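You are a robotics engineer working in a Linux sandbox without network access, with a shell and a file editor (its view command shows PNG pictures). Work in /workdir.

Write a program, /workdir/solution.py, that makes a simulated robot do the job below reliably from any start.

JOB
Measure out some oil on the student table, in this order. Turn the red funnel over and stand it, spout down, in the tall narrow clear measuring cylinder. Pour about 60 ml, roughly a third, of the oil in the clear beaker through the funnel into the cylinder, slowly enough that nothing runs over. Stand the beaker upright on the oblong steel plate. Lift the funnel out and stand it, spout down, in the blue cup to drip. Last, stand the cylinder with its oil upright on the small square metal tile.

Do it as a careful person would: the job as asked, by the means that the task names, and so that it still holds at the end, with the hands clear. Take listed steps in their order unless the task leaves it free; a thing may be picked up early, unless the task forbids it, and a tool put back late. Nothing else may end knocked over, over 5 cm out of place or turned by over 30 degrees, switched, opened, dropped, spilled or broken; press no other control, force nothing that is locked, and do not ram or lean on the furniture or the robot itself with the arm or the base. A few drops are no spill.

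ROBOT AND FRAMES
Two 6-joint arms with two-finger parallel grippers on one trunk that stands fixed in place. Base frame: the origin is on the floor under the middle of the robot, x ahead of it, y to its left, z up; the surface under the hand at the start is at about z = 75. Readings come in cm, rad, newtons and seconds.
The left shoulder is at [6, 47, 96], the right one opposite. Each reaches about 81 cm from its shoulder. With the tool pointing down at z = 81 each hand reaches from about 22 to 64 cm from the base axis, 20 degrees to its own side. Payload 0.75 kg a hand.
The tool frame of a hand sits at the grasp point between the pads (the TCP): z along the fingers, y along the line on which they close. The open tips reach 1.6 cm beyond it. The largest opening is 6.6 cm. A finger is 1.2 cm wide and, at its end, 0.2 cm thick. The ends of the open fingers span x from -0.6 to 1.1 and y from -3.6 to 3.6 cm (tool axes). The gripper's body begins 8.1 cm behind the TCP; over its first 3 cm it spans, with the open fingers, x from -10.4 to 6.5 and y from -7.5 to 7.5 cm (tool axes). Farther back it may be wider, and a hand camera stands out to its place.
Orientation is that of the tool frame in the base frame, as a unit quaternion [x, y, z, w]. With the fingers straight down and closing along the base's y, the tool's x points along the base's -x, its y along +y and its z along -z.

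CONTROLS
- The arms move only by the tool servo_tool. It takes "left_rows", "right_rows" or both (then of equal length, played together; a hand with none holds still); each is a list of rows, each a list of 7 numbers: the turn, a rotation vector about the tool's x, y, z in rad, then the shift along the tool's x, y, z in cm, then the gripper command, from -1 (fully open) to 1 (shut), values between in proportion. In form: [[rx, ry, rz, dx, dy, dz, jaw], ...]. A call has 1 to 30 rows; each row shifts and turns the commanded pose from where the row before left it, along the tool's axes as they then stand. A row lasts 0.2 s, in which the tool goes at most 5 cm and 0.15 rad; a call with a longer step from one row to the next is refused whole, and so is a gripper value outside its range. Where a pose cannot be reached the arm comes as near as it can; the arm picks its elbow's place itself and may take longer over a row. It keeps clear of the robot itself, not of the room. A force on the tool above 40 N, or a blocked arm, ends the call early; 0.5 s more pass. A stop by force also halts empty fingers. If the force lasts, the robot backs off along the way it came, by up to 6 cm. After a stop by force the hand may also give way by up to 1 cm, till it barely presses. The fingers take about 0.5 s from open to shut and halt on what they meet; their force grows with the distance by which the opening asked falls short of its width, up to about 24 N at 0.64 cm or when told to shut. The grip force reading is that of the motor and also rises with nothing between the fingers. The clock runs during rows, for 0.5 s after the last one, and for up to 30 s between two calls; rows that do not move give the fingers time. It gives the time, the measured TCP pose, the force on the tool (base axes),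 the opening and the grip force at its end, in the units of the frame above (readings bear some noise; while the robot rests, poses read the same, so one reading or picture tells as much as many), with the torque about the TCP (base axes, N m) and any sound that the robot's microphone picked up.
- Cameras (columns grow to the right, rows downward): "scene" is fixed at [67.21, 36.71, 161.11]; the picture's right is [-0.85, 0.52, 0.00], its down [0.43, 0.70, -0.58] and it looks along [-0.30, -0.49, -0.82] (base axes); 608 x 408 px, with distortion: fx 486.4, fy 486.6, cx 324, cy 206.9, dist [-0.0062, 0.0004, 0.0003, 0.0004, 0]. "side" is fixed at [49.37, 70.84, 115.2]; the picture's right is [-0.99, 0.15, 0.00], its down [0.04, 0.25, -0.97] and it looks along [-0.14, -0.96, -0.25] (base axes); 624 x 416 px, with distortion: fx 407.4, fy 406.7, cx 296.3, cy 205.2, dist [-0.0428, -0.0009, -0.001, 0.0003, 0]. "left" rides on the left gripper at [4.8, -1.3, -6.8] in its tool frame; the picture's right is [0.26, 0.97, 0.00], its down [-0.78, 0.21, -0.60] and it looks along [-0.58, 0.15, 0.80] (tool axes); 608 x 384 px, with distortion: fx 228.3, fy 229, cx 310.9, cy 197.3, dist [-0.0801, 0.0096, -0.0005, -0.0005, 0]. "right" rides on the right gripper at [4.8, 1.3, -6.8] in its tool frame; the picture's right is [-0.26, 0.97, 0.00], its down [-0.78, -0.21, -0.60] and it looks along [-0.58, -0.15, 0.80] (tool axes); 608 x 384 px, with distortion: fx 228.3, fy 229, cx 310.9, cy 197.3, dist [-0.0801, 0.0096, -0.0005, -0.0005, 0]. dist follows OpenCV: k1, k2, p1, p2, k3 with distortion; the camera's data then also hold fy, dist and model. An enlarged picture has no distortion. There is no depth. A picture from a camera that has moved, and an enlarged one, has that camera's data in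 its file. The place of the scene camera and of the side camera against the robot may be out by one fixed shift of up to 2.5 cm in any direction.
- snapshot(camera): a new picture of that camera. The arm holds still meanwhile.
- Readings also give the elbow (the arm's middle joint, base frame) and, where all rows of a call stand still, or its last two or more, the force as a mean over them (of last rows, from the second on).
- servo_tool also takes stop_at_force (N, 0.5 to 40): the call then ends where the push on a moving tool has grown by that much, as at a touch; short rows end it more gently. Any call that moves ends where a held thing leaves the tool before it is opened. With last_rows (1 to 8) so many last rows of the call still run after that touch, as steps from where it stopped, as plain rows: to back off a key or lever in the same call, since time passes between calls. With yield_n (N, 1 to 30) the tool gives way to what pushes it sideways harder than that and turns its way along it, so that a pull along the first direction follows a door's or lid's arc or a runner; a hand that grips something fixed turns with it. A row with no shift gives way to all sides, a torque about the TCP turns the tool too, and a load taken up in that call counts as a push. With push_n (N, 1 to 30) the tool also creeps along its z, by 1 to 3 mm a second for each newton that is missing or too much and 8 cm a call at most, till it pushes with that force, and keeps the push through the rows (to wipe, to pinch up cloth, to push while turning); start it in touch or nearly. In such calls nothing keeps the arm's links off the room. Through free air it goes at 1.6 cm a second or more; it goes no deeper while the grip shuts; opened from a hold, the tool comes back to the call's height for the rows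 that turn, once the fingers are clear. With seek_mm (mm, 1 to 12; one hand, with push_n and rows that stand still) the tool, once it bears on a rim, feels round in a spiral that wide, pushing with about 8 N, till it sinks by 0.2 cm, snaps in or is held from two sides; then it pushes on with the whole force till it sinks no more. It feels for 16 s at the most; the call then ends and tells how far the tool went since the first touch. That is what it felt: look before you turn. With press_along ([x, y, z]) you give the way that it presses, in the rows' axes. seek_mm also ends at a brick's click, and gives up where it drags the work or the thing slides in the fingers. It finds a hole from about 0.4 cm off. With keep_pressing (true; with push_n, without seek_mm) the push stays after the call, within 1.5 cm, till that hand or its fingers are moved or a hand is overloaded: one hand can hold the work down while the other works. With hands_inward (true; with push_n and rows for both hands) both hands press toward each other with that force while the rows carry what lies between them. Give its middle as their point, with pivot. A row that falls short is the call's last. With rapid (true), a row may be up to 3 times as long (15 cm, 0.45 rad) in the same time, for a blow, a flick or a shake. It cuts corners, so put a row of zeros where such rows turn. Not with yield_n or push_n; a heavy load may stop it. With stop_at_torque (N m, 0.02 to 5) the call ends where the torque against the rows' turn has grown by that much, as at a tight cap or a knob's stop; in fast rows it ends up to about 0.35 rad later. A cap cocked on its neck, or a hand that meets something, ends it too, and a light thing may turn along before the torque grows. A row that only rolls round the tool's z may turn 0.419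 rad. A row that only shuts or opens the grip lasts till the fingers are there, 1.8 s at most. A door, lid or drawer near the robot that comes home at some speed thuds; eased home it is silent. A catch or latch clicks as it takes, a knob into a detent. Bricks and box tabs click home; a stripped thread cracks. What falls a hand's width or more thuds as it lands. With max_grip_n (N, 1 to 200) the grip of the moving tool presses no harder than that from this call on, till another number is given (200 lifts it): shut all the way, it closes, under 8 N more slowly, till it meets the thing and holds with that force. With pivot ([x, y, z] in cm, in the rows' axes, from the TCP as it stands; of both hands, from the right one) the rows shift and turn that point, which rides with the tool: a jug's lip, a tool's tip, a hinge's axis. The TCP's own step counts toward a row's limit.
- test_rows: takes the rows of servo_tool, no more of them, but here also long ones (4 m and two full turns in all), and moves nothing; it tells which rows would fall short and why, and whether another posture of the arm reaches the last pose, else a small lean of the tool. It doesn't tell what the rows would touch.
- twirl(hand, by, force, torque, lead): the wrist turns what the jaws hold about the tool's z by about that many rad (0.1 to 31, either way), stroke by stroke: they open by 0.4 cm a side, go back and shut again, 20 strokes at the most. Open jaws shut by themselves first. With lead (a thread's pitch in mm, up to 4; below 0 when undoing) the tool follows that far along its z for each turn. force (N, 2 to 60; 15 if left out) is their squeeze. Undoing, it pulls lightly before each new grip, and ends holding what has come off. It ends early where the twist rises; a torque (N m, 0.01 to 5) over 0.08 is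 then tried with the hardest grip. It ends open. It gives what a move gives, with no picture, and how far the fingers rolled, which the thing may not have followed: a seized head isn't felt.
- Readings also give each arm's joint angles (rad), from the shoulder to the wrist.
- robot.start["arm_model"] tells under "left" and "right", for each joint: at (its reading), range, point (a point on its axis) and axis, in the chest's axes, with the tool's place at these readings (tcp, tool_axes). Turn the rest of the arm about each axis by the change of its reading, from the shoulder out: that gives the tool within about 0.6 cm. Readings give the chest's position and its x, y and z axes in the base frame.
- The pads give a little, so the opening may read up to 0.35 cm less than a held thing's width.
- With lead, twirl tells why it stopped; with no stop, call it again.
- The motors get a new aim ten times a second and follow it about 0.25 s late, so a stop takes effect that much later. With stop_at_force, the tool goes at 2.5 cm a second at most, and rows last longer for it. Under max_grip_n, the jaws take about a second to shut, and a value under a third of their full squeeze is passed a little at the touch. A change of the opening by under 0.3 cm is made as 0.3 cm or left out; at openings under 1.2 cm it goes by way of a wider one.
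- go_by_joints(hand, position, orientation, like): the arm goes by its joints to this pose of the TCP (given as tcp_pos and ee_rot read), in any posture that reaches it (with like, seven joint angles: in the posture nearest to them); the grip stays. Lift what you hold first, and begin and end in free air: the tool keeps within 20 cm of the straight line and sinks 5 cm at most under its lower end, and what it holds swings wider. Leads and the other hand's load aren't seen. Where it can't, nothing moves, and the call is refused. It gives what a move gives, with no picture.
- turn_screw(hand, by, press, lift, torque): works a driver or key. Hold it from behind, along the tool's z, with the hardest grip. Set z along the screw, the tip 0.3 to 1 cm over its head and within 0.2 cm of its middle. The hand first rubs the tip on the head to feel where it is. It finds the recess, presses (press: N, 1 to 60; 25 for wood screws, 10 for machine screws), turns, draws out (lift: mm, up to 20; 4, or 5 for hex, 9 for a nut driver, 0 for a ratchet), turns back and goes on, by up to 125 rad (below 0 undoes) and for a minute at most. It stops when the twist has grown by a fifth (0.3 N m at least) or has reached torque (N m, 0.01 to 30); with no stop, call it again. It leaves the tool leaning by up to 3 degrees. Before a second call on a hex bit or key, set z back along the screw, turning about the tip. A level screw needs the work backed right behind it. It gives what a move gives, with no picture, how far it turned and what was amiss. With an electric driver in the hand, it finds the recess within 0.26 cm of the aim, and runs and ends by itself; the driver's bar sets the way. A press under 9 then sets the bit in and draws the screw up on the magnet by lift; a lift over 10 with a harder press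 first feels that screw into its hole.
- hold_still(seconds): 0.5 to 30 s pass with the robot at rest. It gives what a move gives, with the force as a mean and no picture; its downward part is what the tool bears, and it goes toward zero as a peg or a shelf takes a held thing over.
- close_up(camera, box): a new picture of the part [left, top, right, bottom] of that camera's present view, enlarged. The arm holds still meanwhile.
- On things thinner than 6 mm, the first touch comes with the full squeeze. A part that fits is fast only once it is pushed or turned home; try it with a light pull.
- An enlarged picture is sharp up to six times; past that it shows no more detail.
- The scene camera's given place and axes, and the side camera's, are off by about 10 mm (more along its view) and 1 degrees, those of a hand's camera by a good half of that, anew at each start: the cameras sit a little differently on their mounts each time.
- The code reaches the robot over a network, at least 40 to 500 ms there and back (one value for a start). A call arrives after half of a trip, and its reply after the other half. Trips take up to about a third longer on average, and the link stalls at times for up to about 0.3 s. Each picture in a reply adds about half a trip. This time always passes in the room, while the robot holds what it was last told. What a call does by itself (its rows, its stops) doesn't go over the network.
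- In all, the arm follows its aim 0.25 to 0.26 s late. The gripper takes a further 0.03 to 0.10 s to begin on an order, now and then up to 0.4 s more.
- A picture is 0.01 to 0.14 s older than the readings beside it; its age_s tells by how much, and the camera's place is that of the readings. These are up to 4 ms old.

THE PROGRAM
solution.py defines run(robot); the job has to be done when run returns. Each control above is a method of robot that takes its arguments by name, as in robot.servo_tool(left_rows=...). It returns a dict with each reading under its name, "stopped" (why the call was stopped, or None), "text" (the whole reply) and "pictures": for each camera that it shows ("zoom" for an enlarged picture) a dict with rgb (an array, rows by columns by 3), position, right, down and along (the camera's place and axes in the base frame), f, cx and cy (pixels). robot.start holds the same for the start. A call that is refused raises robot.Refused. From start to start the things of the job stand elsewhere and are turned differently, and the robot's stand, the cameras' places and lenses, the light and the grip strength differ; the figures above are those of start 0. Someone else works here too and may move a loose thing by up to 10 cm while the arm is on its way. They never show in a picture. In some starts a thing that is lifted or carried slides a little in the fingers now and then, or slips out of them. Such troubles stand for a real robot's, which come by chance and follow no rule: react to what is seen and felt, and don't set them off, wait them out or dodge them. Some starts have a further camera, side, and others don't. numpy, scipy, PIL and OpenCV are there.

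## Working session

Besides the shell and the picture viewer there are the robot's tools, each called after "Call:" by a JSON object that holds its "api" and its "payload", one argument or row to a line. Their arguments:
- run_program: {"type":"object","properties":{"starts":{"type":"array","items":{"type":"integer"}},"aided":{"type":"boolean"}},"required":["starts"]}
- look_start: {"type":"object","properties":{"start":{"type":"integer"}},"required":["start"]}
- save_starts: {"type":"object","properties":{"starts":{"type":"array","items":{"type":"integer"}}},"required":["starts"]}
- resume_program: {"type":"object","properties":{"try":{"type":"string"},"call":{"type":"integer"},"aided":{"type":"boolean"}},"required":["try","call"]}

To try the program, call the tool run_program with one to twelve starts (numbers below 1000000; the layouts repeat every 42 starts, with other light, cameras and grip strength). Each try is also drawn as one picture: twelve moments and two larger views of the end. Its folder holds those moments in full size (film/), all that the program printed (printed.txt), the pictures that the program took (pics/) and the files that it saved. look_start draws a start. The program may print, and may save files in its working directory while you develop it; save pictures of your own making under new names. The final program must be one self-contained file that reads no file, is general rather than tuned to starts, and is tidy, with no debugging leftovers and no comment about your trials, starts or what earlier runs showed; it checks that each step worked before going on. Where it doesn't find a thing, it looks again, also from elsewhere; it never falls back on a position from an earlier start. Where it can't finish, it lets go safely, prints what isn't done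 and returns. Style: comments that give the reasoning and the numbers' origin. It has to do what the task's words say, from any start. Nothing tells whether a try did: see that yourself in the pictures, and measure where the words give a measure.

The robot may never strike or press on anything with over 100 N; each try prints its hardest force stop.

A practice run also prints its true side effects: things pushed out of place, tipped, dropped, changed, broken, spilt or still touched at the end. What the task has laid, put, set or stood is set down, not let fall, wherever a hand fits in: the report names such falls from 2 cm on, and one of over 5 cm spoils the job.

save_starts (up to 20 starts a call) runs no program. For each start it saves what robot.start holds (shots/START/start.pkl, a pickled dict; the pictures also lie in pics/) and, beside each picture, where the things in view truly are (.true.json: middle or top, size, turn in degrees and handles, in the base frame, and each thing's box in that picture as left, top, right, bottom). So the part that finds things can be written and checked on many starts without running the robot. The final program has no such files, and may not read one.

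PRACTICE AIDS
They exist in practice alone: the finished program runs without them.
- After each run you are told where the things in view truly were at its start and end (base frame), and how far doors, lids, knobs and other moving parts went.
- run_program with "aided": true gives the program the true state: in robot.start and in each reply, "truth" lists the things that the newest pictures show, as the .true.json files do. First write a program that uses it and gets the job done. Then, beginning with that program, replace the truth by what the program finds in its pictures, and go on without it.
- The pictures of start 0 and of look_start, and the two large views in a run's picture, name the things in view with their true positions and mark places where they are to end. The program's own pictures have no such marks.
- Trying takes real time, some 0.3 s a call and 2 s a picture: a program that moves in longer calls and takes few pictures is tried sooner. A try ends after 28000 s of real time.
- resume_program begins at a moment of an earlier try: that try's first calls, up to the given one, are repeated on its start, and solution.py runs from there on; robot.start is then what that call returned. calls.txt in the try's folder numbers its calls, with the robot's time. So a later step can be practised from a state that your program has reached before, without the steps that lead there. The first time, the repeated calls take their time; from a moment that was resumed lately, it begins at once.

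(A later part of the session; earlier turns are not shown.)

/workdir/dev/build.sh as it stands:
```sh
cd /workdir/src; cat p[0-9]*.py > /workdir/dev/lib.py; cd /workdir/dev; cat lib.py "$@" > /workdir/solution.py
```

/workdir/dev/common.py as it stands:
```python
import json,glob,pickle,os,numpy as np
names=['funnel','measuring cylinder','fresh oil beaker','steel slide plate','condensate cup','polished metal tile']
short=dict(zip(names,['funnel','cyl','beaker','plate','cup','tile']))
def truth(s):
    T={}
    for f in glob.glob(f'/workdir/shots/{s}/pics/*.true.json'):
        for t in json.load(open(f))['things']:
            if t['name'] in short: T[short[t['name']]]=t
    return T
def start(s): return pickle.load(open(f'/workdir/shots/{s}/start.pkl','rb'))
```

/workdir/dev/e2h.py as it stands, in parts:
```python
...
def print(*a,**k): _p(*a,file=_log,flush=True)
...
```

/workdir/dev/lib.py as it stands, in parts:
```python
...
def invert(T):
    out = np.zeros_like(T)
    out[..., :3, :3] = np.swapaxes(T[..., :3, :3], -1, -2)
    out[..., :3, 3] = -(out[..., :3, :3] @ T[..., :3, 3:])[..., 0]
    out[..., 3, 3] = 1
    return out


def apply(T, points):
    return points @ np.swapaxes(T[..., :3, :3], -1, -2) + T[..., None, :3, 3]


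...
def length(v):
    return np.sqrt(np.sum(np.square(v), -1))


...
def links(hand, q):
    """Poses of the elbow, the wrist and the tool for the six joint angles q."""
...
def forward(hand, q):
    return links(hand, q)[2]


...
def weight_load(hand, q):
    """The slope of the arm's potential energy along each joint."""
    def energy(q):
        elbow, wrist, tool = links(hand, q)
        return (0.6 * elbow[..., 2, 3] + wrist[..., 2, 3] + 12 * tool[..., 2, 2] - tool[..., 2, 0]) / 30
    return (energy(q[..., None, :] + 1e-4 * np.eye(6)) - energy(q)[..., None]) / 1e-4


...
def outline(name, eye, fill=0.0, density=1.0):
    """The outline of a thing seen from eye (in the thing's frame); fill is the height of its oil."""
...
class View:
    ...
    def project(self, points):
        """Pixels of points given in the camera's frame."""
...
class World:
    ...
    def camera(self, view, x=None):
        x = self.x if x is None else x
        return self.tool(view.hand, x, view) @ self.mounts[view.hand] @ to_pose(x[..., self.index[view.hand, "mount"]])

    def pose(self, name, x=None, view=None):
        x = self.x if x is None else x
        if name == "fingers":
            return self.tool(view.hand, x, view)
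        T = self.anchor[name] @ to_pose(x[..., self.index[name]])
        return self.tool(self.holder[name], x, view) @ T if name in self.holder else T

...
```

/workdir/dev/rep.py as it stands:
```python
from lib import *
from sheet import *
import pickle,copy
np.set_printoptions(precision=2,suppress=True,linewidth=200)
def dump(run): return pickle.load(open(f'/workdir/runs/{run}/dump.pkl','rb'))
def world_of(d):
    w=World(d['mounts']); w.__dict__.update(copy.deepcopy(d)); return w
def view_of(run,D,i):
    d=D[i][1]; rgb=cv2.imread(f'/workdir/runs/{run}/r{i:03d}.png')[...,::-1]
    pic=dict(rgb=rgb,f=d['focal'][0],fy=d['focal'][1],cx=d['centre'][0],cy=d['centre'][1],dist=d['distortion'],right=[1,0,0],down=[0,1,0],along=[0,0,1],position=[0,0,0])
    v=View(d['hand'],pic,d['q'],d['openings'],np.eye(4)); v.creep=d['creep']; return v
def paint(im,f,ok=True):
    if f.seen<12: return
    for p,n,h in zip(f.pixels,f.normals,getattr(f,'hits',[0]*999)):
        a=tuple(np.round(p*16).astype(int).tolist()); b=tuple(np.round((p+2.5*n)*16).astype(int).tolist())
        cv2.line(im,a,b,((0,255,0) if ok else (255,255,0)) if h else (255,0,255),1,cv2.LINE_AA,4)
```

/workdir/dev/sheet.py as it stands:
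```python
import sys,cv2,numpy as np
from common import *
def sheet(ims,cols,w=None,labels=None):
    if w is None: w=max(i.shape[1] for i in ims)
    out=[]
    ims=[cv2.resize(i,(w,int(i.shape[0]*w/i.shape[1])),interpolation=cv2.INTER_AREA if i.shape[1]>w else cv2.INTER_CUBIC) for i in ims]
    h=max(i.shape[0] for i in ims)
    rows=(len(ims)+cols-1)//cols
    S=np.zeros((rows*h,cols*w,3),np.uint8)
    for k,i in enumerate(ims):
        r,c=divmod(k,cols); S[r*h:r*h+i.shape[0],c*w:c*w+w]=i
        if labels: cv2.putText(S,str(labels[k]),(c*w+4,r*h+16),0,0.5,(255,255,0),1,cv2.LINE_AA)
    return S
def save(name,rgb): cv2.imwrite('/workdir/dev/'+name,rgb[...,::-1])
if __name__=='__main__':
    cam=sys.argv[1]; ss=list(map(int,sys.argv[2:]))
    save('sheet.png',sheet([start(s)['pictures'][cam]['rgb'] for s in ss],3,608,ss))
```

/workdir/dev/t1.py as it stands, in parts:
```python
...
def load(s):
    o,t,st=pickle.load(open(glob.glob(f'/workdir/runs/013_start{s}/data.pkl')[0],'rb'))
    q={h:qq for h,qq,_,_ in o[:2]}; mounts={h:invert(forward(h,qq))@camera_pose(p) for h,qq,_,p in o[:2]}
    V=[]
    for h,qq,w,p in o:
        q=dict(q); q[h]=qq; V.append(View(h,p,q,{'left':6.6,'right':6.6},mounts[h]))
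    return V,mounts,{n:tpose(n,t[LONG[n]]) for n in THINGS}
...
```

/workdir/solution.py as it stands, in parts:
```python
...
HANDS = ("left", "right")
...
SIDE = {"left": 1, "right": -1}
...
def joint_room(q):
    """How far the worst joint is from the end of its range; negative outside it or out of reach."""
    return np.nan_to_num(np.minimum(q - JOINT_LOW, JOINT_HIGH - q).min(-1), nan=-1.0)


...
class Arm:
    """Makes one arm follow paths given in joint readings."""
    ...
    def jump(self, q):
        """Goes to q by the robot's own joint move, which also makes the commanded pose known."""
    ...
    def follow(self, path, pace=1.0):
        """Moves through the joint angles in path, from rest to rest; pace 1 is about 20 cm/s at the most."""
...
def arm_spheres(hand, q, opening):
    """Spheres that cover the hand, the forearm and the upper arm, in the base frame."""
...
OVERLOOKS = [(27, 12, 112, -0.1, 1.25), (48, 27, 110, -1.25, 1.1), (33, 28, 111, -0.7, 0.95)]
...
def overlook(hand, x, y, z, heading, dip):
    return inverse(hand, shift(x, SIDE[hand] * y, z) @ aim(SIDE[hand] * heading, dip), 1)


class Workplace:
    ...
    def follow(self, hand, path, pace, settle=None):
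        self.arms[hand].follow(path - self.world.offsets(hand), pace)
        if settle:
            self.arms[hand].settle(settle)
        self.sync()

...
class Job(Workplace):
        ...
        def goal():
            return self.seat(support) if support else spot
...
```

```bash
cd /workdir/dev && cat > probe1.py <<'EOF'
import pickle
def run(robot):
    arms={h:Arm(robot,h) for h in HANDS}; rng=np.random.default_rng(int(robot.start['left_tcp_pos'][0]*100)); D=[]
    class R:
        def __getattr__(s,k):
            def f(**a):
                r=getattr(robot,k)(**a)
                if k=='servo_tool':
                    h=list(a)[0][:-5]; D.append(dict(h=h,q=np.delete(r[h+'_joint angles'],2),F=r[h+'_wrist_force'],M=r[h+'_moment'],play=arms[h].play.copy(),goal=arms[h].goal.copy(),stop=r['stopped'],rows=a[h+'_rows'],cmd=arms[h].command.copy()))
                return r
            return f
    for h,a in arms.items():
        a.robot=R(); a.jump(overlook(h,*OVERLOOKS[-1]))
    for h,a in arms.items():
        for i in range(45):
            for _ in range(5000):
                q=rng.uniform([-0.3,0.0,0.3,-1.5,0.15,-2],[0.5,1.0,1.3,1.5,1.6,2]) if i%5==0 else a.goal+rng.normal(0,0.12,6)
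                path=np.linspace(a.goal,q,20); sp=arm_spheres(h,path,6.6)
                if joint_room(q)>0.05 and q[4]>0.15 and (sp[...,2]-sp[...,3])[5:,:-4].min()>96 and (SIDE[h]*sp[...,1]).min()>0: break
            else: continue
            try: a.follow(path[1:],[0.3,1.0][i%2] if i%5 else 1.0)
            except Trouble: pass
        a.jump(overlook(h,*OVERLOOKS[-1]))
    pickle.dump(D,open('probe.pkl','wb')); print(len(D),sum(bool(d['stop']) for d in D))
EOF
cd /workdir; bash dev/build.sh probe1.py; sed -n '/Fit.*good\|def good/p' solution.py | head -2
```

```text
    def good(self):
        """Fits a thing in a view with the least doubt that explains the picture, and learns from it if it is good."""
```

Call:
{"api": "run_program", "payload": {
  "starts": [252,268,272]
}}

```text
start 252: the program ran to its end; ended at 368 s after 107 calls; force stops 1, the hardest at 40 N; side effects: none; picture: runs/017_start252/film.png
truly, at the start (base frame, cm): funnel middle [41.0, -24.0, 81.2], turned 149.0 degrees; measuring cylinder middle [51.8, -8.1, 83.5], turned 113.0 degrees; fresh oil beaker middle [28.2, 14.8, 79.5], turned 87.0 degrees; steel slide plate middle [56.7, 12.1, 75.6], turned 120.0 degrees; condensate cup middle [58.2, -18.3, 79.5], turned 118.0 degrees; polished metal tile middle [38.2, -4.7, 75.4], turned 95.0 degrees
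truly, at the end (base frame, cm): funnel middle [41.0, -24.0, 81.2], turned 149.0 degrees; measuring cylinder middle [51.8, -8.1, 83.5], turned 113.0 degrees; fresh oil beaker middle [28.2, 14.8, 79.5], turned 87.0 degrees; steel slide plate middle [56.7, 12.1, 75.6], turned 120.0 degrees; condensate cup middle [58.2, -18.3, 79.5], turned 118.0 degrees; polished metal tile middle [38.2, -4.7, 75.4], turned 95.0 degrees; index card middle [33.0, 47.0, 75.1], turned -86.0 degrees; exercise sheet middle [40.0, -51.0, 75.0], its own corners [[23.8, -42.7, 75.0], [26.7, -63.5, 75.0], [56.2, -59.3, 75.0], [53.2, -38.5, 75.0]], 100% lying open; index card middle [50.0, 45.0, 75.1], turned -96.0 degrees
102 1

start 268: the program ran to its end; ended at 361 s after 101 calls; force stops 0; side effects: none; picture: runs/017_start268/film.png
truly, at the start (base frame, cm): funnel middle [42.9, -23.9, 81.2], turned 14.0 degrees; measuring cylinder middle [62.3, -8.4, 83.5], turned -168.0 degrees; fresh oil beaker middle [53.5, 9.0, 79.5], turned -92.0 degrees; steel slide plate middle [69.2, 17.7, 75.6], turned 114.0 degrees; condensate cup middle [73.7, -18.5, 79.5], turned 61.0 degrees; polished metal tile middle [41.9, -7.4, 75.4], turned 56.0 degrees
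truly, at the end (base frame, cm): funnel middle [42.9, -23.9, 81.2], turned 14.0 degrees; measuring cylinder middle [62.3, -8.4, 83.5], turned -168.0 degrees; fresh oil beaker middle [53.5, 9.0, 79.5], turned -92.0 degrees; steel slide plate middle [69.2, 17.7, 75.6], turned 114.0 degrees; condensate cup middle [73.7, -18.5, 79.5], turned 61.0 degrees; polished metal tile middle [41.9, -7.4, 75.4], turned 56.0 degrees; index card middle [48.0, 42.0, 75.1], turned -86.0 degrees
97 0

start 272: the program ran to its end; ended at 385 s after 105 calls; force stops 0; side effects: none; picture: runs/017_start272/film.png
truly, at the start (base frame, cm): funnel middle [35.9, -9.0, 81.2], turned 25.0 degrees; measuring cylinder middle [56.9, 6.8, 83.5], turned -101.0 degrees; fresh oil beaker middle [29.9, 23.3, 79.5], turned 96.0 degrees; steel slide plate middle [56.4, 30.4, 75.6], turned 60.0 degrees; condensate cup middle [51.3, -10.4, 79.5], turned 91.0 degrees; polished metal tile middle [42.1, 17.1, 75.4], turned -61.0 degrees
truly, at the end (base frame, cm): funnel middle [35.9, -9.0, 81.2], turned 25.0 degrees; measuring cylinder middle [56.9, 6.8, 83.5], turned -101.0 degrees; valve stand middle [769.2, -213.7, 115.4], turned -90.0 degrees; fresh oil beaker middle [29.9, 23.3, 79.5], turned 96.0 degrees; steel slide plate middle [56.4, 30.4, 75.6], turned 60.0 degrees; condensate cup middle [51.3, -10.4, 79.5], turned 91.0 degrees; polished metal tile middle [42.1, 17.1, 75.4], turned -61.0 degrees; exercise sheet middle [40.0, -46.0, 75.0], its own corners [[23.8, -37.7, 75.0], [26.7, -58.5, 75.0], [56.2, -54.3, 75.0], [53.2, -33.5, 75.0]], 100% lying open; index card middle [33.0, 52.0, 75.1], turned -86.0 degrees; index card middle [50.0, 50.0, 75.1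], turned -96.0 degrees
101 0
```

```bash
cd /workdir/dev && bash build.sh && cat > f1.py <<'EOF'
from lib import *
import pickle
np.set_printoptions(precision=2,suppress=True,linewidth=200)
def jac(h,q):
    T=forward(h,q); Td=forward(h,q+1e-5*np.eye(6)); J=np.zeros((6,6))
    J[:3]=((Td[:,:3,3]-T[:3,3])/1e-5/100).T; J[3:]=(Rotation.from_matrix(Td[:,:3,:3]@T[:3,:3].T).as_rotvec()/1e-5).T
    return J
for s in (252,268,272):
  D=pickle.load(open(f'../runs/017_start{s}/probe.pkl','rb'))
  for h in HANDS:
    R=[d for d in D if d['h']==h and not d['stop']]
    tau=np.array([jac(h,d['q']).T@np.r_[d['F'],d['M']] for d in R]); play=np.array([d['play'] for d in R]); load=np.array([weight_load(h,d['q']) for d in R])
    o=f'{s} {h[0]}'
    for i in range(6):
        A=np.stack([play[:,i],play[:,i]*abs(load[:,i]),load[:,i],1+0*play[:,i]],1)[:,[0,1,2,3] if i in(1,2) else [0,3]]
        x=np.linalg.lstsq(A,tau[:,i],rcond=None)[0]; o+=f' |{i} {x} r{np.std(A@x-tau[:,i]):.2f}'
    print(o)
    F=np.array([length(np.array(d['F'])) for d in R]); q2=np.array([d['q'][2] for d in R])
    print('    ',' '.join(f'{a:.2f}:{b:.0f}' for a,b in sorted(zip(q2,F))))
  for d in D:
    if d['stop']: print('STOP',d['q'],d['F'],d['stop'][:30])
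EOF
python f1.py
```

```text
252 l |0 [-0.34  0.02] r2.10 |1 [ 0.01 -1.13 -0.07  0.73] r1.74 |2 [ 3.21 -4.51  1.12  1.68] r1.68 |3 [-0.07  0.04] r0.53 |4 [-0.1  -0.12] r2.42 |5 [-0.01 -0.  ] r0.06
     0.33:13 0.34:15 0.36:10 0.42:9 0.42:7 0.43:4 0.45:25 0.48:10 0.50:20 0.51:4 0.53:4 0.53:7 0.54:4 0.59:7 0.59:30 0.61:27 0.61:8 0.66:5 0.66:3 0.67:21 0.68:29 0.69:29 0.69:8 0.70:8 0.71:10 0.74:24 0.74:7 0.76:7 0.76:7 0.82:5 0.83:21 0.85:12 0.86:30 0.95:27 0.97:8 0.98:6 1.00:7 1.02:14 1.04:15 1.06:23 1.09:6 1.11:22 1.11:24 1.14:8 1.14:4 1.18:22 1.21:23 1.22:5 1.25:21 1.32:18 1.36:4
252 r |0 [ 0.03 -0.06] r1.95 |1 [-3.46  0.68 -0.16  0.38] r1.73 |2 [ 4.31 -5.69  3.71  4.22] r2.07 |3 [-0.1   0.17] r0.58 |4 [-0.27 -0.11] r2.65 |5 [-0.01  0.01] r0.06
     0.31:7 0.34:6 0.39:16 0.42:18 0.45:6 0.47:15 0.48:6 0.48:9 0.49:15 0.50:7 0.50:6 0.52:27 0.52:9 0.56:38 0.59:4 0.59:27 0.59:9 0.61:7 0.62:38 0.73:37 0.73:9 0.76:26 0.76:7 0.82:13 0.84:10 0.89:13 0.91:6 0.92:11 0.95:20 0.98:5 1.00:28 1.03:29 1.06:25 1.07:5 1.08:20 1.09:17 1.11:13 1.14:24 1.15:4 1.17:8 1.17:28 1.19:26 1.21:26 1.26:22 1.27:25 1.27:7 1.30:8 1.40:5 1.47:23 1.50:4
STOP [-0.05  0.54  0.61 -0.4   0.59  1.8 ] [-26.2, -0.6, -16.9] stopped in row 10 (right hand)
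268 l |0 [-0.64 -0.04] r2.30 |1 [-5.62  1.79 -0.02  0.39] r2.06 |2 [ 5.67 -5.93  0.27  0.44] r2.31 |3 [-0.09 -0.06] r0.50 |4 [ 0.97 -0.31] r2.72 |5 [-0.  0.] r0.05
     0.27:6 0.32:16 0.34:5 0.39:5 0.39:7 0.39:14 0.42:15 0.45:26 0.46:5 0.46:30 0.47:14 0.50:22 0.51:28 0.51:28 0.52:9 0.52:20 0.53:22 0.58:7 0.58:12 0.59:16 0.60:9 0.60:19 0.63:32 0.67:8 0.69:35 0.70:30 0.73:25 0.75:27 0.77:16 0.79:12 0.81:29 0.81:26 0.82:28 0.87:8 0.90:9 0.91:11 0.93:18 0.93:24 0.94:10 0.95:26 0.95:4 0.95:23 1.00:17 1.29:7 1.36:18 1.37:8 1.45:7 1.54:12 1.57:17
268 r |0 [-0.27 -0.05] r2.01 |1 [ 4.78 -2.86 -0.66 -0.79] r1.97 |2 [ 1.48 -3.33  0.93  1.14] r2.49 |3 [0.04 0.04] r0.39 |4 [-0.31  0.06] r3.22 |5 [-0.02  0.01] r0.05
     0.23:5 0.23:3 0.25:11 0.25:4 0.26:9 0.29:16 0.31:11 0.34:24 0.35:18 0.37:8 0.37:11 0.37:25 0.38:3 0.41:4 0.44:32 0.45:31 0.46:12 0.46:27 0.48:6 0.52:21 0.54:37 0.61:10 0.61:40 0.64:8 0.67:16 0.69:35 0.71:13 0.71:12 0.74:25 0.74:10 0.76:30 0.77:30 0.79:6 0.79:7 0.80:8 0.83:10 0.83:31 0.84:6 0.88:13 0.92:20 0.95:29 0.96:27 0.96:28 1.02:26 1.08:9 1.13:25 1.15:20 1.17:26
272 l |0 [-0.14 -0.34] r2.57 |1 [ 5.62 -3.46  0.56  2.2 ] r1.99 |2 [-1.05 -0.35 -0.    0.08] r2.47 |3 [-0.13 -0.14] r0.47 |4 [ 0.13 -0.06] r3.44 |5 [-0.03  0.01] r0.06
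     0.26:12 0.32:18 0.39:29 0.39:27 0.45:19 0.47:30 0.48:34 0.49:17 0.51:33 0.53:8 0.53:30 0.54:20 0.55:27 0.55:12 0.56:19 0.56:23 0.57:22 0.58:15 0.64:31 0.64:35 0.66:35 0.68:15 0.68:22 0.69:19 0.70:29 0.71:10 0.75:30 0.75:34 0.75:9 0.82:11 0.84:14 0.86:10 0.88:6 0.89:26 0.90:4 0.93:10 0.94:8 0.95:8 0.96:4 0.96:17 0.97:26 0.99:21 1.01:4 1.01:9 1.02:6 1.14:24 1.16:19 1.25:9 1.27:13
272 r |0 [-0.18 -0.5 ] r2.04 |1 [ 2.51 -2.23  0.1   1.14] r2.30 |2 [ 1.39 -3.04 -1.6  -1.33] r2.71 |3 [-0.11  0.07] r0.55 |4 [-0.69 -0.22] r3.15 |5 [-0.01 -0.  ] r0.05
     0.23:4 0.33:2 0.34:21 0.35:6 0.35:3 0.36:9 0.36:19 0.38:4 0.38:8 0.38:14 0.41:11 0.41:15 0.43:15 0.44:19 0.45:21 0.48:34 0.48:33 0.49:28 0.51:25 0.55:7 0.58:5 0.59:23 0.60:14 0.62:10 0.66:14 0.68:31 0.69:25 0.70:25 0.71:12 0.72:12 0.72:15 0.74:7 0.74:12 0.75:25 0.76:11 0.79:26 0.79:29 0.80:7 0.81:32 0.82:5 0.83:11 0.85:29 0.87:10 0.92:13 0.95:10 1.02:26 1.05:6 1.17:7 1.19:22 1.24:24 1.32:19 1.35:6
```

```bash
cd /workdir/dev && cat > f2.py <<'EOF'
from lib import *
import pickle
np.set_printoptions(precision=2,suppress=True,linewidth=200)
def jac(h,q,k):
    T=links(h,q)[k]; Td=links(h,q+1e-5*np.eye(6))[k]
    return ((Td[:,:3,3]-T[:3,3])/1e-5/100).T
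for s in (252,268,272):
  D=pickle.load(open(f'../runs/017_start{s}/probe.pkl','rb'))
  for h in HANDS:
    R=[d for d in D if d['h']==h and not d['stop']]
    tau=np.array([jac(h,d['q'],1).T@np.r_[d['F']] for d in R]); play=np.array([d['play'] for d in R]); load=np.array([weight_load(h,d['q']) for d in R])
    o=f'{s} {h[0]}'
    for i in range(3):
        A=np.stack([play[:,i],play[:,i]*abs(load[:,i]),load[:,i],1+0*play[:,i]],1)[:,[0,1,2,3] if i in(1,2) else [0,3]]
        x=np.linalg.lstsq(A,tau[:,i],rcond=None)[0]; o+=f' |{i} {x} r{np.std(A@x-tau[:,i]):.2f}'
    print(o)
for d,t in list(zip(R,tau))[:30]: print(d['q'],d['play'].round(0),d['F'],d['M'],t[:3])
EOF
python f2.py
```

```text
252 l |0 [-0.3   0.06] r0.61 |1 [-0.5  -1.14 -0.46 -0.  ] r0.97 |2 [ 1.17 -1.82  0.17  0.43] r1.00
252 r |0 [-0.27  0.12] r0.53 |1 [-0.95 -0.89 -0.73 -0.6 ] r1.03 |2 [-0.37 -0.52  1.32  1.72] r1.03
268 l |0 [-0.34  0.12] r0.56 |1 [-2.95  0.04 -0.55 -0.39] r1.05 |2 [ 0.59 -0.81  0.12  0.39] r1.05
268 r |0 [-0.24 -0.12] r0.63 |1 [-0.13 -1.24  0.12  0.78] r0.76 |2 [ 1.79 -1.96  0.53  0.83] r1.23
272 l |0 [-0.35 -0.11] r0.48 |1 [ 2.73 -2.71  0.52  2.04] r0.69 |2 [-0.51  0.26  0.76  1.2 ] r1.10
272 r |0 [-0.26 -0.06] r0.40 |1 [-0.52 -1.03 -0.15  0.29] r1.14 |2 [ 1.4  -1.95  0.52  0.84] r1.17
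[0.28 0.13 0.74 1.12 1.56 0.67] [-1.  1. -1.  1.  1.  1.] [-5.5, -0.1, -4.3] [-0.21, 0.05, 0.01] [ 0.46 -1.16 -0.05]
[0.45 0.   0.79 1.12 1.56 0.7 ] [ 1. -1.  1.  1.  1.  1.] [15.1, 5.0, 20.7] [0.02, -0.03, 0.08] [-0.58  2.37 -1.1 ]
[0.47 0.31 0.72 1.05 1.3  0.82] [ 1.  1. -1. -1. -1.  1.] [-8.6, -5.5, -5.5] [-0.22, 0.11, 0.26] [-0.42 -2.07 -0.16]
[0.56 0.35 0.82 1.12 1.45 0.9 ] [1. 1. 1. 1. 1. 1.] [2.1, 0.0, 4.8] [0.08, -0.16, -0.33] [-0.49 -1.41 -1.12]
[0.55 0.27 0.85 1.14 1.41 0.95] [-1. -1.  1.  1. -1.  1.] [21.0, 12.3, 15.8] [-0.32, -0.05, 0.22] [-0.22  3.37 -1.1 ]
[0.27 0.36 0.95 0.04 1.25 0.36] [-1.  1.  1. -1. -1. -1.] [4.4, 1.8, 8.9] [0.03, 0.39, 0.02] [ 0.26 -2.44 -2.23]
[-0.01  0.45  1.05 -1.    1.09 -0.18] [-1.  1.  1. -1. -1. -1.] [-6.0, 0.6, 1.6] [0.24, 0.09, -0.25] [ 0.28 -2.38 -0.61]
[-0.15  0.45  0.92 -0.87  1.06 -0.09] [-1.  1. -1.  1. -1.  1.] [-11.9, 3.1, -4.6] [-0.03, 0.25, -0.29] [ 0.59 -1.51  0.63]
[-0.14  0.35  0.83 -0.86  1.04 -0.38] [ 1. -1. -1.  1. -1. -1.] [-3.3, 0.3, -10.0] [-0.11, -0.1, 0.05] [-0.07  3.15  2.41]
[-0.34  0.53  0.81 -0.75  0.96 -0.43] [-1.  1. -1.  1. -1. -1.] [-27.5, 9.7, -12.6] [-0.19, -0.21, 0.19] [ 0.   -2.37  1.72]
[-0.44  0.54  0.75 -0.86  1.17 -0.57] [-1.  1. -1. -1.  1. -1.] [-20.5, 9.4, -10.5] [-0.02, -0.24, 0.23] [-0.09 -1.86  1.11]
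[-0.2   0.49  0.55  0.2   0.75 -0.87] [ 1. -1. -1.  1. -1. -1.] [-1.2, -0.3, -7.0] [-0.05, 0.41, 0.02] [-0.24  2.72  1.63]
[ 0.07  0.43  0.33  1.43  0.3  -1.28] [ 1. -1. -1.  1. -1. -1.] [1.8, -1.4, -0.7] [-0.33, 0.06, 0.18] [-0.59  1.06  0.51]
[ 0.3   0.52  0.35  1.5   0.33 -1.38] [ 1.  1. -1.  1.  1. -1.] [-5.4, -1.7, 2.6] [0.15, 0.02, -0.27] [-0.02 -3.53 -1.7 ]
[ 0.17  0.76  0.35  1.39  0.33 -1.07] [-1.  1.  1. -1. -1.  1.] [-1.6, 0.7, 2.1] [0.17, -0.05, -0.18] [ 0.5  -1.54 -0.76]
[ 0.03  0.69  0.36  1.43  0.16 -1.  ] [-1. -1.  1.  1. -1.  1.] [7.3, -0.1, -5.7] [-0.22, 0.03, 0.27] [-0.15  5.33  2.57]
[ 0.25  0.76  0.41  1.48  0.26 -1.01] [1. 1. 1. 1. 1. 1.] [-13.7, -2.3, 6.4] [0.05, 0.04, -0.01] [ 0.62 -7.4  -3.37]
[ 0.28  0.78  0.41  0.32  0.72 -1.4 ] [ 1.  0.  1. -1.  1. -1.] [10.3, 1.9, 4.3] [0.09, 0.05, 0.04] [-0.54  0.68 -0.02]
[ 0.31  0.76  0.48 -0.85  1.18 -1.85] [ 1. -1.  1. -1.  1. -1.] [30.4, 8.8, 9.3] [0.14, 0.31, -0.21] [-0.49  3.63  0.41]
[-0.01  0.87  0.44 -0.81  1.14 -1.83] [-1.  1. -1.  1. -1.  1.] [17.7, 0.8, 7.5] [0.15, 0.25, -0.17] [ 0.52 -0.2  -0.81]
[ 0.13  0.75  0.23 -0.83  1.02 -1.56] [ 1. -1. -1. -1. -1.  1.] [-2.5, -0.4, -2.5] [0.02, 0.06, -0.02] [-0.04  0.38  0.21]
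[ 0.32  0.81  0.48 -0.79  1.07 -1.4 ] [1. 1. 1. 1. 1. 1.] [-30.2, -12.7, -10.7] [-0.07, -0.29, 0.21] [-1.42 -2.16  0.38]
[ 0.19  0.57  0.38 -1.    1.13 -1.29] [-1. -1. -1. -1.  1.  1.] [-0.4, 0.6, -8.4] [0.0, -0.17, 0.29] [0.3  3.73 2.  ]
[ 0.18  0.53  0.38  0.25  1.07 -1.56] [-1. -1.  1.  1. -1. -1.] [-7.5, -0.3, -12.2] [0.03, -0.34, -0.15] [0.45 2.28 1.51]
[ 0.16  0.49  0.38  1.49  1.03 -1.8 ] [-1. -1.  1.  1. -1. -1.] [2.6, -0.1, -3.0] [-0.31, -0.02, 0.17] [-0.22  2.37  1.18]
[ 0.18  0.43  0.34  1.33  0.95 -1.96] [ 1. -1. -1. -1. -1. -1.] [18.3, -0.1, 11.1] [-0.29, 0.06, 0.2] [-1.32  4.01  1.54]
[ 0.07  0.39  0.36  1.32  0.68 -1.94] [-1. -1.  1. -1. -1. -1.] [16.9, -1.0, 8.9] [-0.35, 0.11, 0.15] [-0.82  4.57  1.83]
[ 0.01  0.32  0.43  1.4   0.8  -2.12] [-1. -1.  1.  1.  1. -1.] [11.7, 0.8, 8.7] [0.16, 0.0, -0.26] [0.23 2.58 0.78]
[ 0.07  0.23  0.49  1.29  0.78 -1.99] [ 1. -1.  1. -1. -1.  1.] [20.5, -2.1, 18.7] [-0.28, 0.06, 0.29] [-1.17  4.06  0.81]
[ 0.26  0.3   0.8   0.4   0.9  -0.88] [ 1.  1.  1. -1.  1.  1.] [2.6, -0.3, 6.6] [0.2, -0.27, -0.09] [-0.39 -1.75 -1.43]
```

```bash
cd /workdir/dev && cat > f3.py <<'EOF'
from lib import *
import pickle
from scipy.optimize import least_squares
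np.set_printoptions(precision=2,suppress=True,linewidth=200)
def jac(h,q):
    T=forward(h,q); Td=forward(h,q+1e-5*np.eye(6)); J=np.zeros((6,6))
    J[:3]=((Td[:,:3,3]-T[:3,3])/1e-5/100).T; J[3:]=(Rotation.from_matrix(Td[:,:3,:3]@T[:3,:3].T).as_rotvec()/1e-5).T
    return J
for s in (252,268,272):
  D=pickle.load(open(f'../runs/017_start{s}/probe.pkl','rb'))
  for h in HANDS:
    R=[d for d in D if d['h']==h and not d['stop']]
    J=np.array([jac(h,d['q']) for d in R]); play=np.array([d['play'] for d in R]); load=np.array([weight_load(h,d['q']) for d in R]); F=np.array([d['F'] for d in R])
    def model(x):
        tau=-play*(x[:6]+np.r_[0,x[6],x[7],0,0,0]*abs(load))+np.r_[0,x[10],x[11],0,0,0]*load
        Jw=J*np.r_[1,1,1,x[9],x[9],x[9]][:,None]
        return np.linalg.solve(Jw@Jw.transpose(0,2,1)+x[8]**2*np.eye(6),Jw@tau[...,None])[:,:3,0]
    r=least_squares(lambda x:(model(x)-F).ravel(),[.5,1,1,.2,.2,.1,.5,.1,.03,0.01,0,0],loss='soft_l1',f_scale=3)
    print(s,h[0],r.x,'lam %.3f'%r.x[8],'rms',np.sqrt(np.mean((model(r.x)-F)**2)).round(1),'of',np.sqrt(np.mean(F**2)).round(1))
EOF
python f3.py
```

```text
252 l [  0.25   2.06   0.43  -0.05   0.12  -0.04   0.4    1.13   0.05 264.39  -0.46  -0.32] lam 0.047 rms 4.3 of 9.2
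252 r [ 0.21 -1.09 -1.82 -0.13  0.15  0.2   2.07  3.46 -0.07 12.96 -0.45  0.03] lam -0.066 rms 5.8 of 10.6
268 l [ 0.16 -1.09 -5.71 -0.11  1.04  0.34  1.87  5.64 -0.05  0.97 -0.6  -0.3 ] lam -0.046 rms 4.9 of 10.9
268 r [  0.32   1.6    1.02   0.07   0.46  -0.1    0.55   1.06   0.05 207.6   -0.19  -0.2 ] lam 0.049 rms 5.2 of 11.7
272 l [  0.35   2.75  -1.78  -0.07   0.32  -0.03   0.13   2.39   0.03 218.65  -0.31  -0.14] lam 0.033 rms 6.1 of 12.1
272 r [ 0.26  1.96  0.77 -0.32  0.28 -0.18  0.39  1.26  0.05  0.55 -0.14  0.  ] lam 0.055 rms 7.2 of 10.5
```

```bash
cd /workdir/runs; for s in 268 281; do cut -c1-170 016_start$s/log.txt | grep -v "err  fun.*cyl" | sed -n '/pick beaker/,/pick funnel/p' | grep -v holds | head -64; echo; done; cd ../dev; python -c "
from rep import *
D=dump('016_start268'); print(D[50][3]['beaker'])"
```

```text
[110 t248] pick beaker
  [111] go r [ 0.36  0.21  1.7   0.63  0.92 -1.29] tcp [ 48. -22.  98.] miss 0.65
  [113] go l [ 0.41  0.4   1.67  1.1   0.64 -2.05] tcp [53. 16. 95.] miss 0.30
   v39 r  cup* 48/52 fun* 34/35 pla* 52/52 til* 29/29 cyl* 47/48 bea* 59/64
  [115] go l [ 0.4   0.76  1.68  1.6   0.71 -2.22] tcp [53. 15. 80.] miss 0.13
   v40 l  fun!* 13/18 fun!* 14/18 pla* 25/30 cyl* 17/22 bea* 37/58
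   v41 l  fun!* 11/16 pla* 14/20 cyl* 14/18 bea* 39/58
   v42 l  pla!* 0/11 cyl* 16/17 bea* 35/58
  [125] shut left 6.23 miss 0.65
   v43 l  pla* 14/14 til* 40/40 cyl* 19/20 bea* 33/50
   v44 r  cup* 48/52 fun* 32/33 pla* 51/52 til* 29/29 cyl* 47/48 bea* 41/55
   err  bea [ 1.1   0.05 -0.09] tilt 1/1 z79.0
  [129] go r [ 0.47  0.04  1.82  0.54  0.93 -1.14] tcp [ 42. -20. 101.] miss 0.61
  [130] go l [ 0.44  0.73  1.39  1.29  0.79 -1.81] tcp [56. 10. 89.] miss 0.99
   v45 r  cup* 50/52 fun* 69/72 pla* 52/52 til* 40/40 cyl* 52/54 bea* 28/37
   err  bea [ 1.04 -0.01 -0.06] tilt 4/3 z85.9
  [132] go l [ 0.54  0.71  0.94  0.91  1.31 -1.39] tcp [ 49.   4. 101.] miss 1.06
   v46 l  cup* 52/52 fun* 20/21 bea* 31/50
   v47 r  cup* 49/52 fun* 69/70 pla* 52/52 til* 40/40 cyl* 52/54 bea* 49/57
   err  bea [ 1.69  0.99 -0.09] tilt 7/2 z98.5
[134 t296] dose left
[164 t394] set_down beaker plate
  [165] go r [ 0.38  0.16  1.78  0.7   0.69 -1.14] tcp [ 50. -21.  99.] miss 0.66
  [166] go l [ 0.34  0.78  1.02  1.07  0.86 -1.38] tcp [65. 13. 97.] miss 0.17
   v49 r  cyl* 34/44
   v58 r  cup* 45/52 fun* 37/40 pla* 52/52 cyl* 52/61 bea* 35/46
   err  bea [ 1.24 -0.01  0.15] tilt 6/8 z94.1
  [168] go l [ 0.34  1.04  0.99  1.35  0.5  -1.59] tcp [71. 16. 84.] miss 0.35
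   v59 l  cup* 26/26 pla* 17/17 bea* 30/48
   v60 r  cup* 47/52 fun* 37/40 pla* 52/52 cyl* 52/60 bea* 40/46
   err  bea [1.01 0.03 0.02] tilt 6/8 z80.3
   v61 l  pla* 15/15 bea* 30/48
   v62 r  cup* 46/52 fun* 39/41 pla* 41/41 cyl* 51/59 bea* 36/46
   err  bea [ 0.97  0.08 -0.15] tilt 1/2 z77.9
[180 t424] let_go beaker
   v63 r  cup* 48/52 fun* 40/41 pla* 35/35 cyl* 47/60 bea* 37/53
   v64 l  pla* 25/25 bea* 36/56
   v65 r  cup* 47/52 fun* 40/41 pla* 42/42 cyl* 51/59 bea* 49/58
[189 t448] pick funnel

[69 t185] pick beaker
  [70] go r [ 0.59  0.89  0.6   0.88  1.35 -1.3 ] tcp [ 49.  -0. 100.] miss 0.31
[71] TROUBLE no free way for the left arm ['next_step', 'pour', 'pick', 'go_near', 'way']
[71 t189] recover
[73 t194] pour
[73 t194] pick beaker
  [74] go r [ 1.19  0.32  1.3  -0.06  0.85  0.18] tcp [ 28.   6. 105.] miss 0.23
  [77] go l [ 0.14  0.07  1.94  0.05  1.19 -0.65] tcp [40. 42. 93.] miss 0.21
   v27 r  cup* 26/26 fun* 71/72 pla* 52/52 til* 15/15 cyl* 48/54 bea* 62/62
  [80] go l [-0.04  0.78  1.61  0.83  1.48 -2.53] tcp [43. 34. 80.] miss 0.38
   v28 l  pla* 24/28 til* 16/17 cyl* 18/31 bea* 42/58
   v29 l  pla* 20/22 til* 10/13 cyl* 16/25 bea* 42/58
   v30 l  pla!* 2/17 pla!* 8/17 cyl* 14/17 bea* 36/56
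  [91] shut left 6.34 miss 0.17
   v31 l  cup* 22/24 cyl!* 9/13 bea* 35/46
   v32 r  cup* 26/26 fun* 69/70 pla* 52/52 til* 12/12 cyl* 45/54 bea* 41/51
   err  bea [ 0.8   0.12 -0.11] tilt 2/1 z79.2
  [95] go r [ 0.78  0.55  1.24  0.57  0.72 -0.81] tcp [45.  2. 97.] miss 0.18
  [96] go l [-0.11  0.47  1.7   0.87  1.57 -2.33] tcp [44. 36. 91.] miss 0.43
   v33 r  fun* 68/70 pla* 52/52 cyl* 45/54 bea!* 11/14
   err  bea [ 0.73  0.22 -0.04] tilt 1/1 z88.6
  [98] go l [ 0.04  0.38  1.46  1.03  1.4  -1.8 ] tcp [ 52.  28. 102.] miss 0.38
   v34 l  fun* 19/23 bea* 33/48
   v35 r  fun* 69/70 pla* 52/52 cyl* 49/54 bea* 42/60
   err  bea [ 0.46 -0.79  0.21] tilt 6/1 z99.0
[100 t256] dose left
[133 t364] set_down beaker plate
  [134] go r [ 0.76  0.41  1.31  0.27  0.85 -0.38] tcp [ 46.  -5. 100.] miss 0.13
  [135] go l [-0.04  0.84  0.97  1.13  1.35 -1.69] tcp [64. 31. 95.] miss 0.29
   v37 r  cyl* 37/42
   v48 r  cup* 30/33 fun* 22/22 pla* 52/52 til* 16/16 cyl* 42/48 bea* 37/53
   err  bea [ 0.49 -0.86  0.27] tilt 1/4 z91.5
  [137] go l [ 0.12  1.05  0.96  1.14  1.37 -1.93] tcp [59. 22. 83.] miss 0.68
   v49 l  pla* 30/30 til* 36/40 bea* 27/44
   v50 r  cup* 28/33 fun* 22/22 pla* 42/42 til* 16/16 cyl* 48/49 bea* 33/50
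   err  bea [ 0.75 -0.03 -0.08] tilt 1/4 z79.5
   v51 l  pla!* 13/13 pla!* 14/14 til* 26/40 cyl!* 9/16 bea* 33/44
   v52 r  cup* 27/31 fun* 22/22 pla* 35/35 til* 16/16 cyl* 46/52 bea* 35/49
   err  bea [ 0.51 -0.04 -0.11] tilt 1/3 z77.5
[146 t392] let_go beaker
   v53 r  cup* 27/31 fun* 21/21 pla* 31/31 til* 16/16 cyl* 49/52 bea* 43/60
   v54 l  cup!* 9/18 cup!* 6/18 pla* 29/30 til!* 15/40 til!* 14/40 cyl!* 9/17 bea* 30/50
   v55 r  cup* 27/31 fun* 21/21 pla* 38/39 til* 15/15 cyl* 45/53 bea* 47/60
[154 t407] pick funnel

{'name': 'fresh oil beaker', 'centre': [48.5, 4.4, 104.1], 'size': [6.8, 6.6, 9.0], 'yaw': -123.0, 'tilt': 30, 'foot_top_z': [98.2, 110.0]}
```

```bash
cd /workdir/dev; python - <<'EOF'
from sheet import *
ims=[];lab=[]
for r,ks in (('016_start268',(43,46,47)),('016_start281',(31,34,35))):
    for k in ks: ims.append(cv2.imread(f'/workdir/runs/{r}/v{k:03d}.jpg')[...,::-1]); lab.append(f'{r[-3:]} {k}')
save('s1.png',sheet(ims,3,608,lab))
EOF
```

```text
(no output)
```

View /workdir/dev/s1.png

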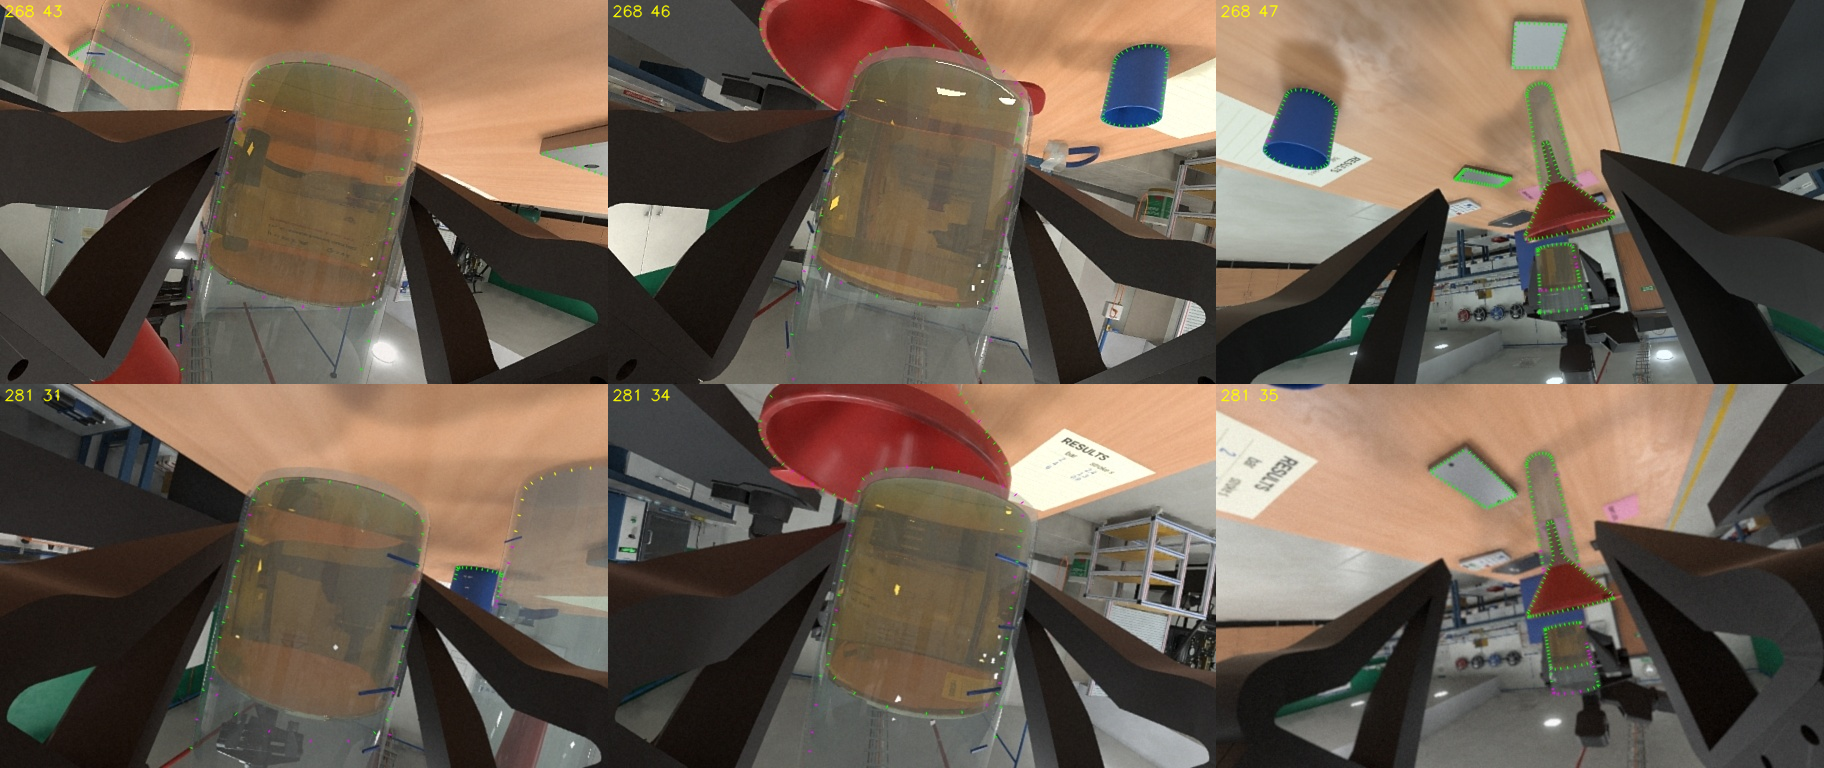

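```bash
cd /workdir/dev; cat > b1.py <<'EOF'
from rep import *
ims=[]
for run,i in (('016_start268',43),('016_start281',31),('016_start256',None),('016_start275',None)):
    D=dump(run)
    if i is None: i=[k for k,d in enumerate(D) if d[2]['holder'].get('beaker')==d[1]['hand']][0]
    v=view_of(run,D,i); w=world_of(D[i+1][2]); T=invert(w.camera(v))@w.pose('beaker',view=v); k=3
    im=cv2.resize(v.rgb.astype(np.uint8),None,fx=k,fy=k,interpolation=cv2.INTER_CUBIC)
    for fill,c in ((w.fill['beaker'],(0,255,0)),(0,(0,0,255))):
        p,d,t,s=outline('beaker',invert(T)[:3,3],fill)
        for x in v.project(apply(T,p[s])): cv2.circle(im,tuple(((x+.5)*k-.5).round().astype(int).tolist()),2,c,-1)
    ims.append(im[90:,510:1400]); print(w.fill,invert(T)[:3,3])
save('s1.png',sheet(ims,2,890))
EOF
python b1.py
```

```text
{'beaker': np.float64(6.0), 'cylinder': 0.0} [-3.64  7.3   3.37]
{'beaker': np.float64(6.0), 'cylinder': 0.0} [2.46 7.4  2.45]
{'beaker': np.float64(6.0), 'cylinder': 0.0} [-5.67  6.82  2.74]
{'beaker': np.float64(6.0), 'cylinder': 0.0} [-6.5   5.42  1.96]
```

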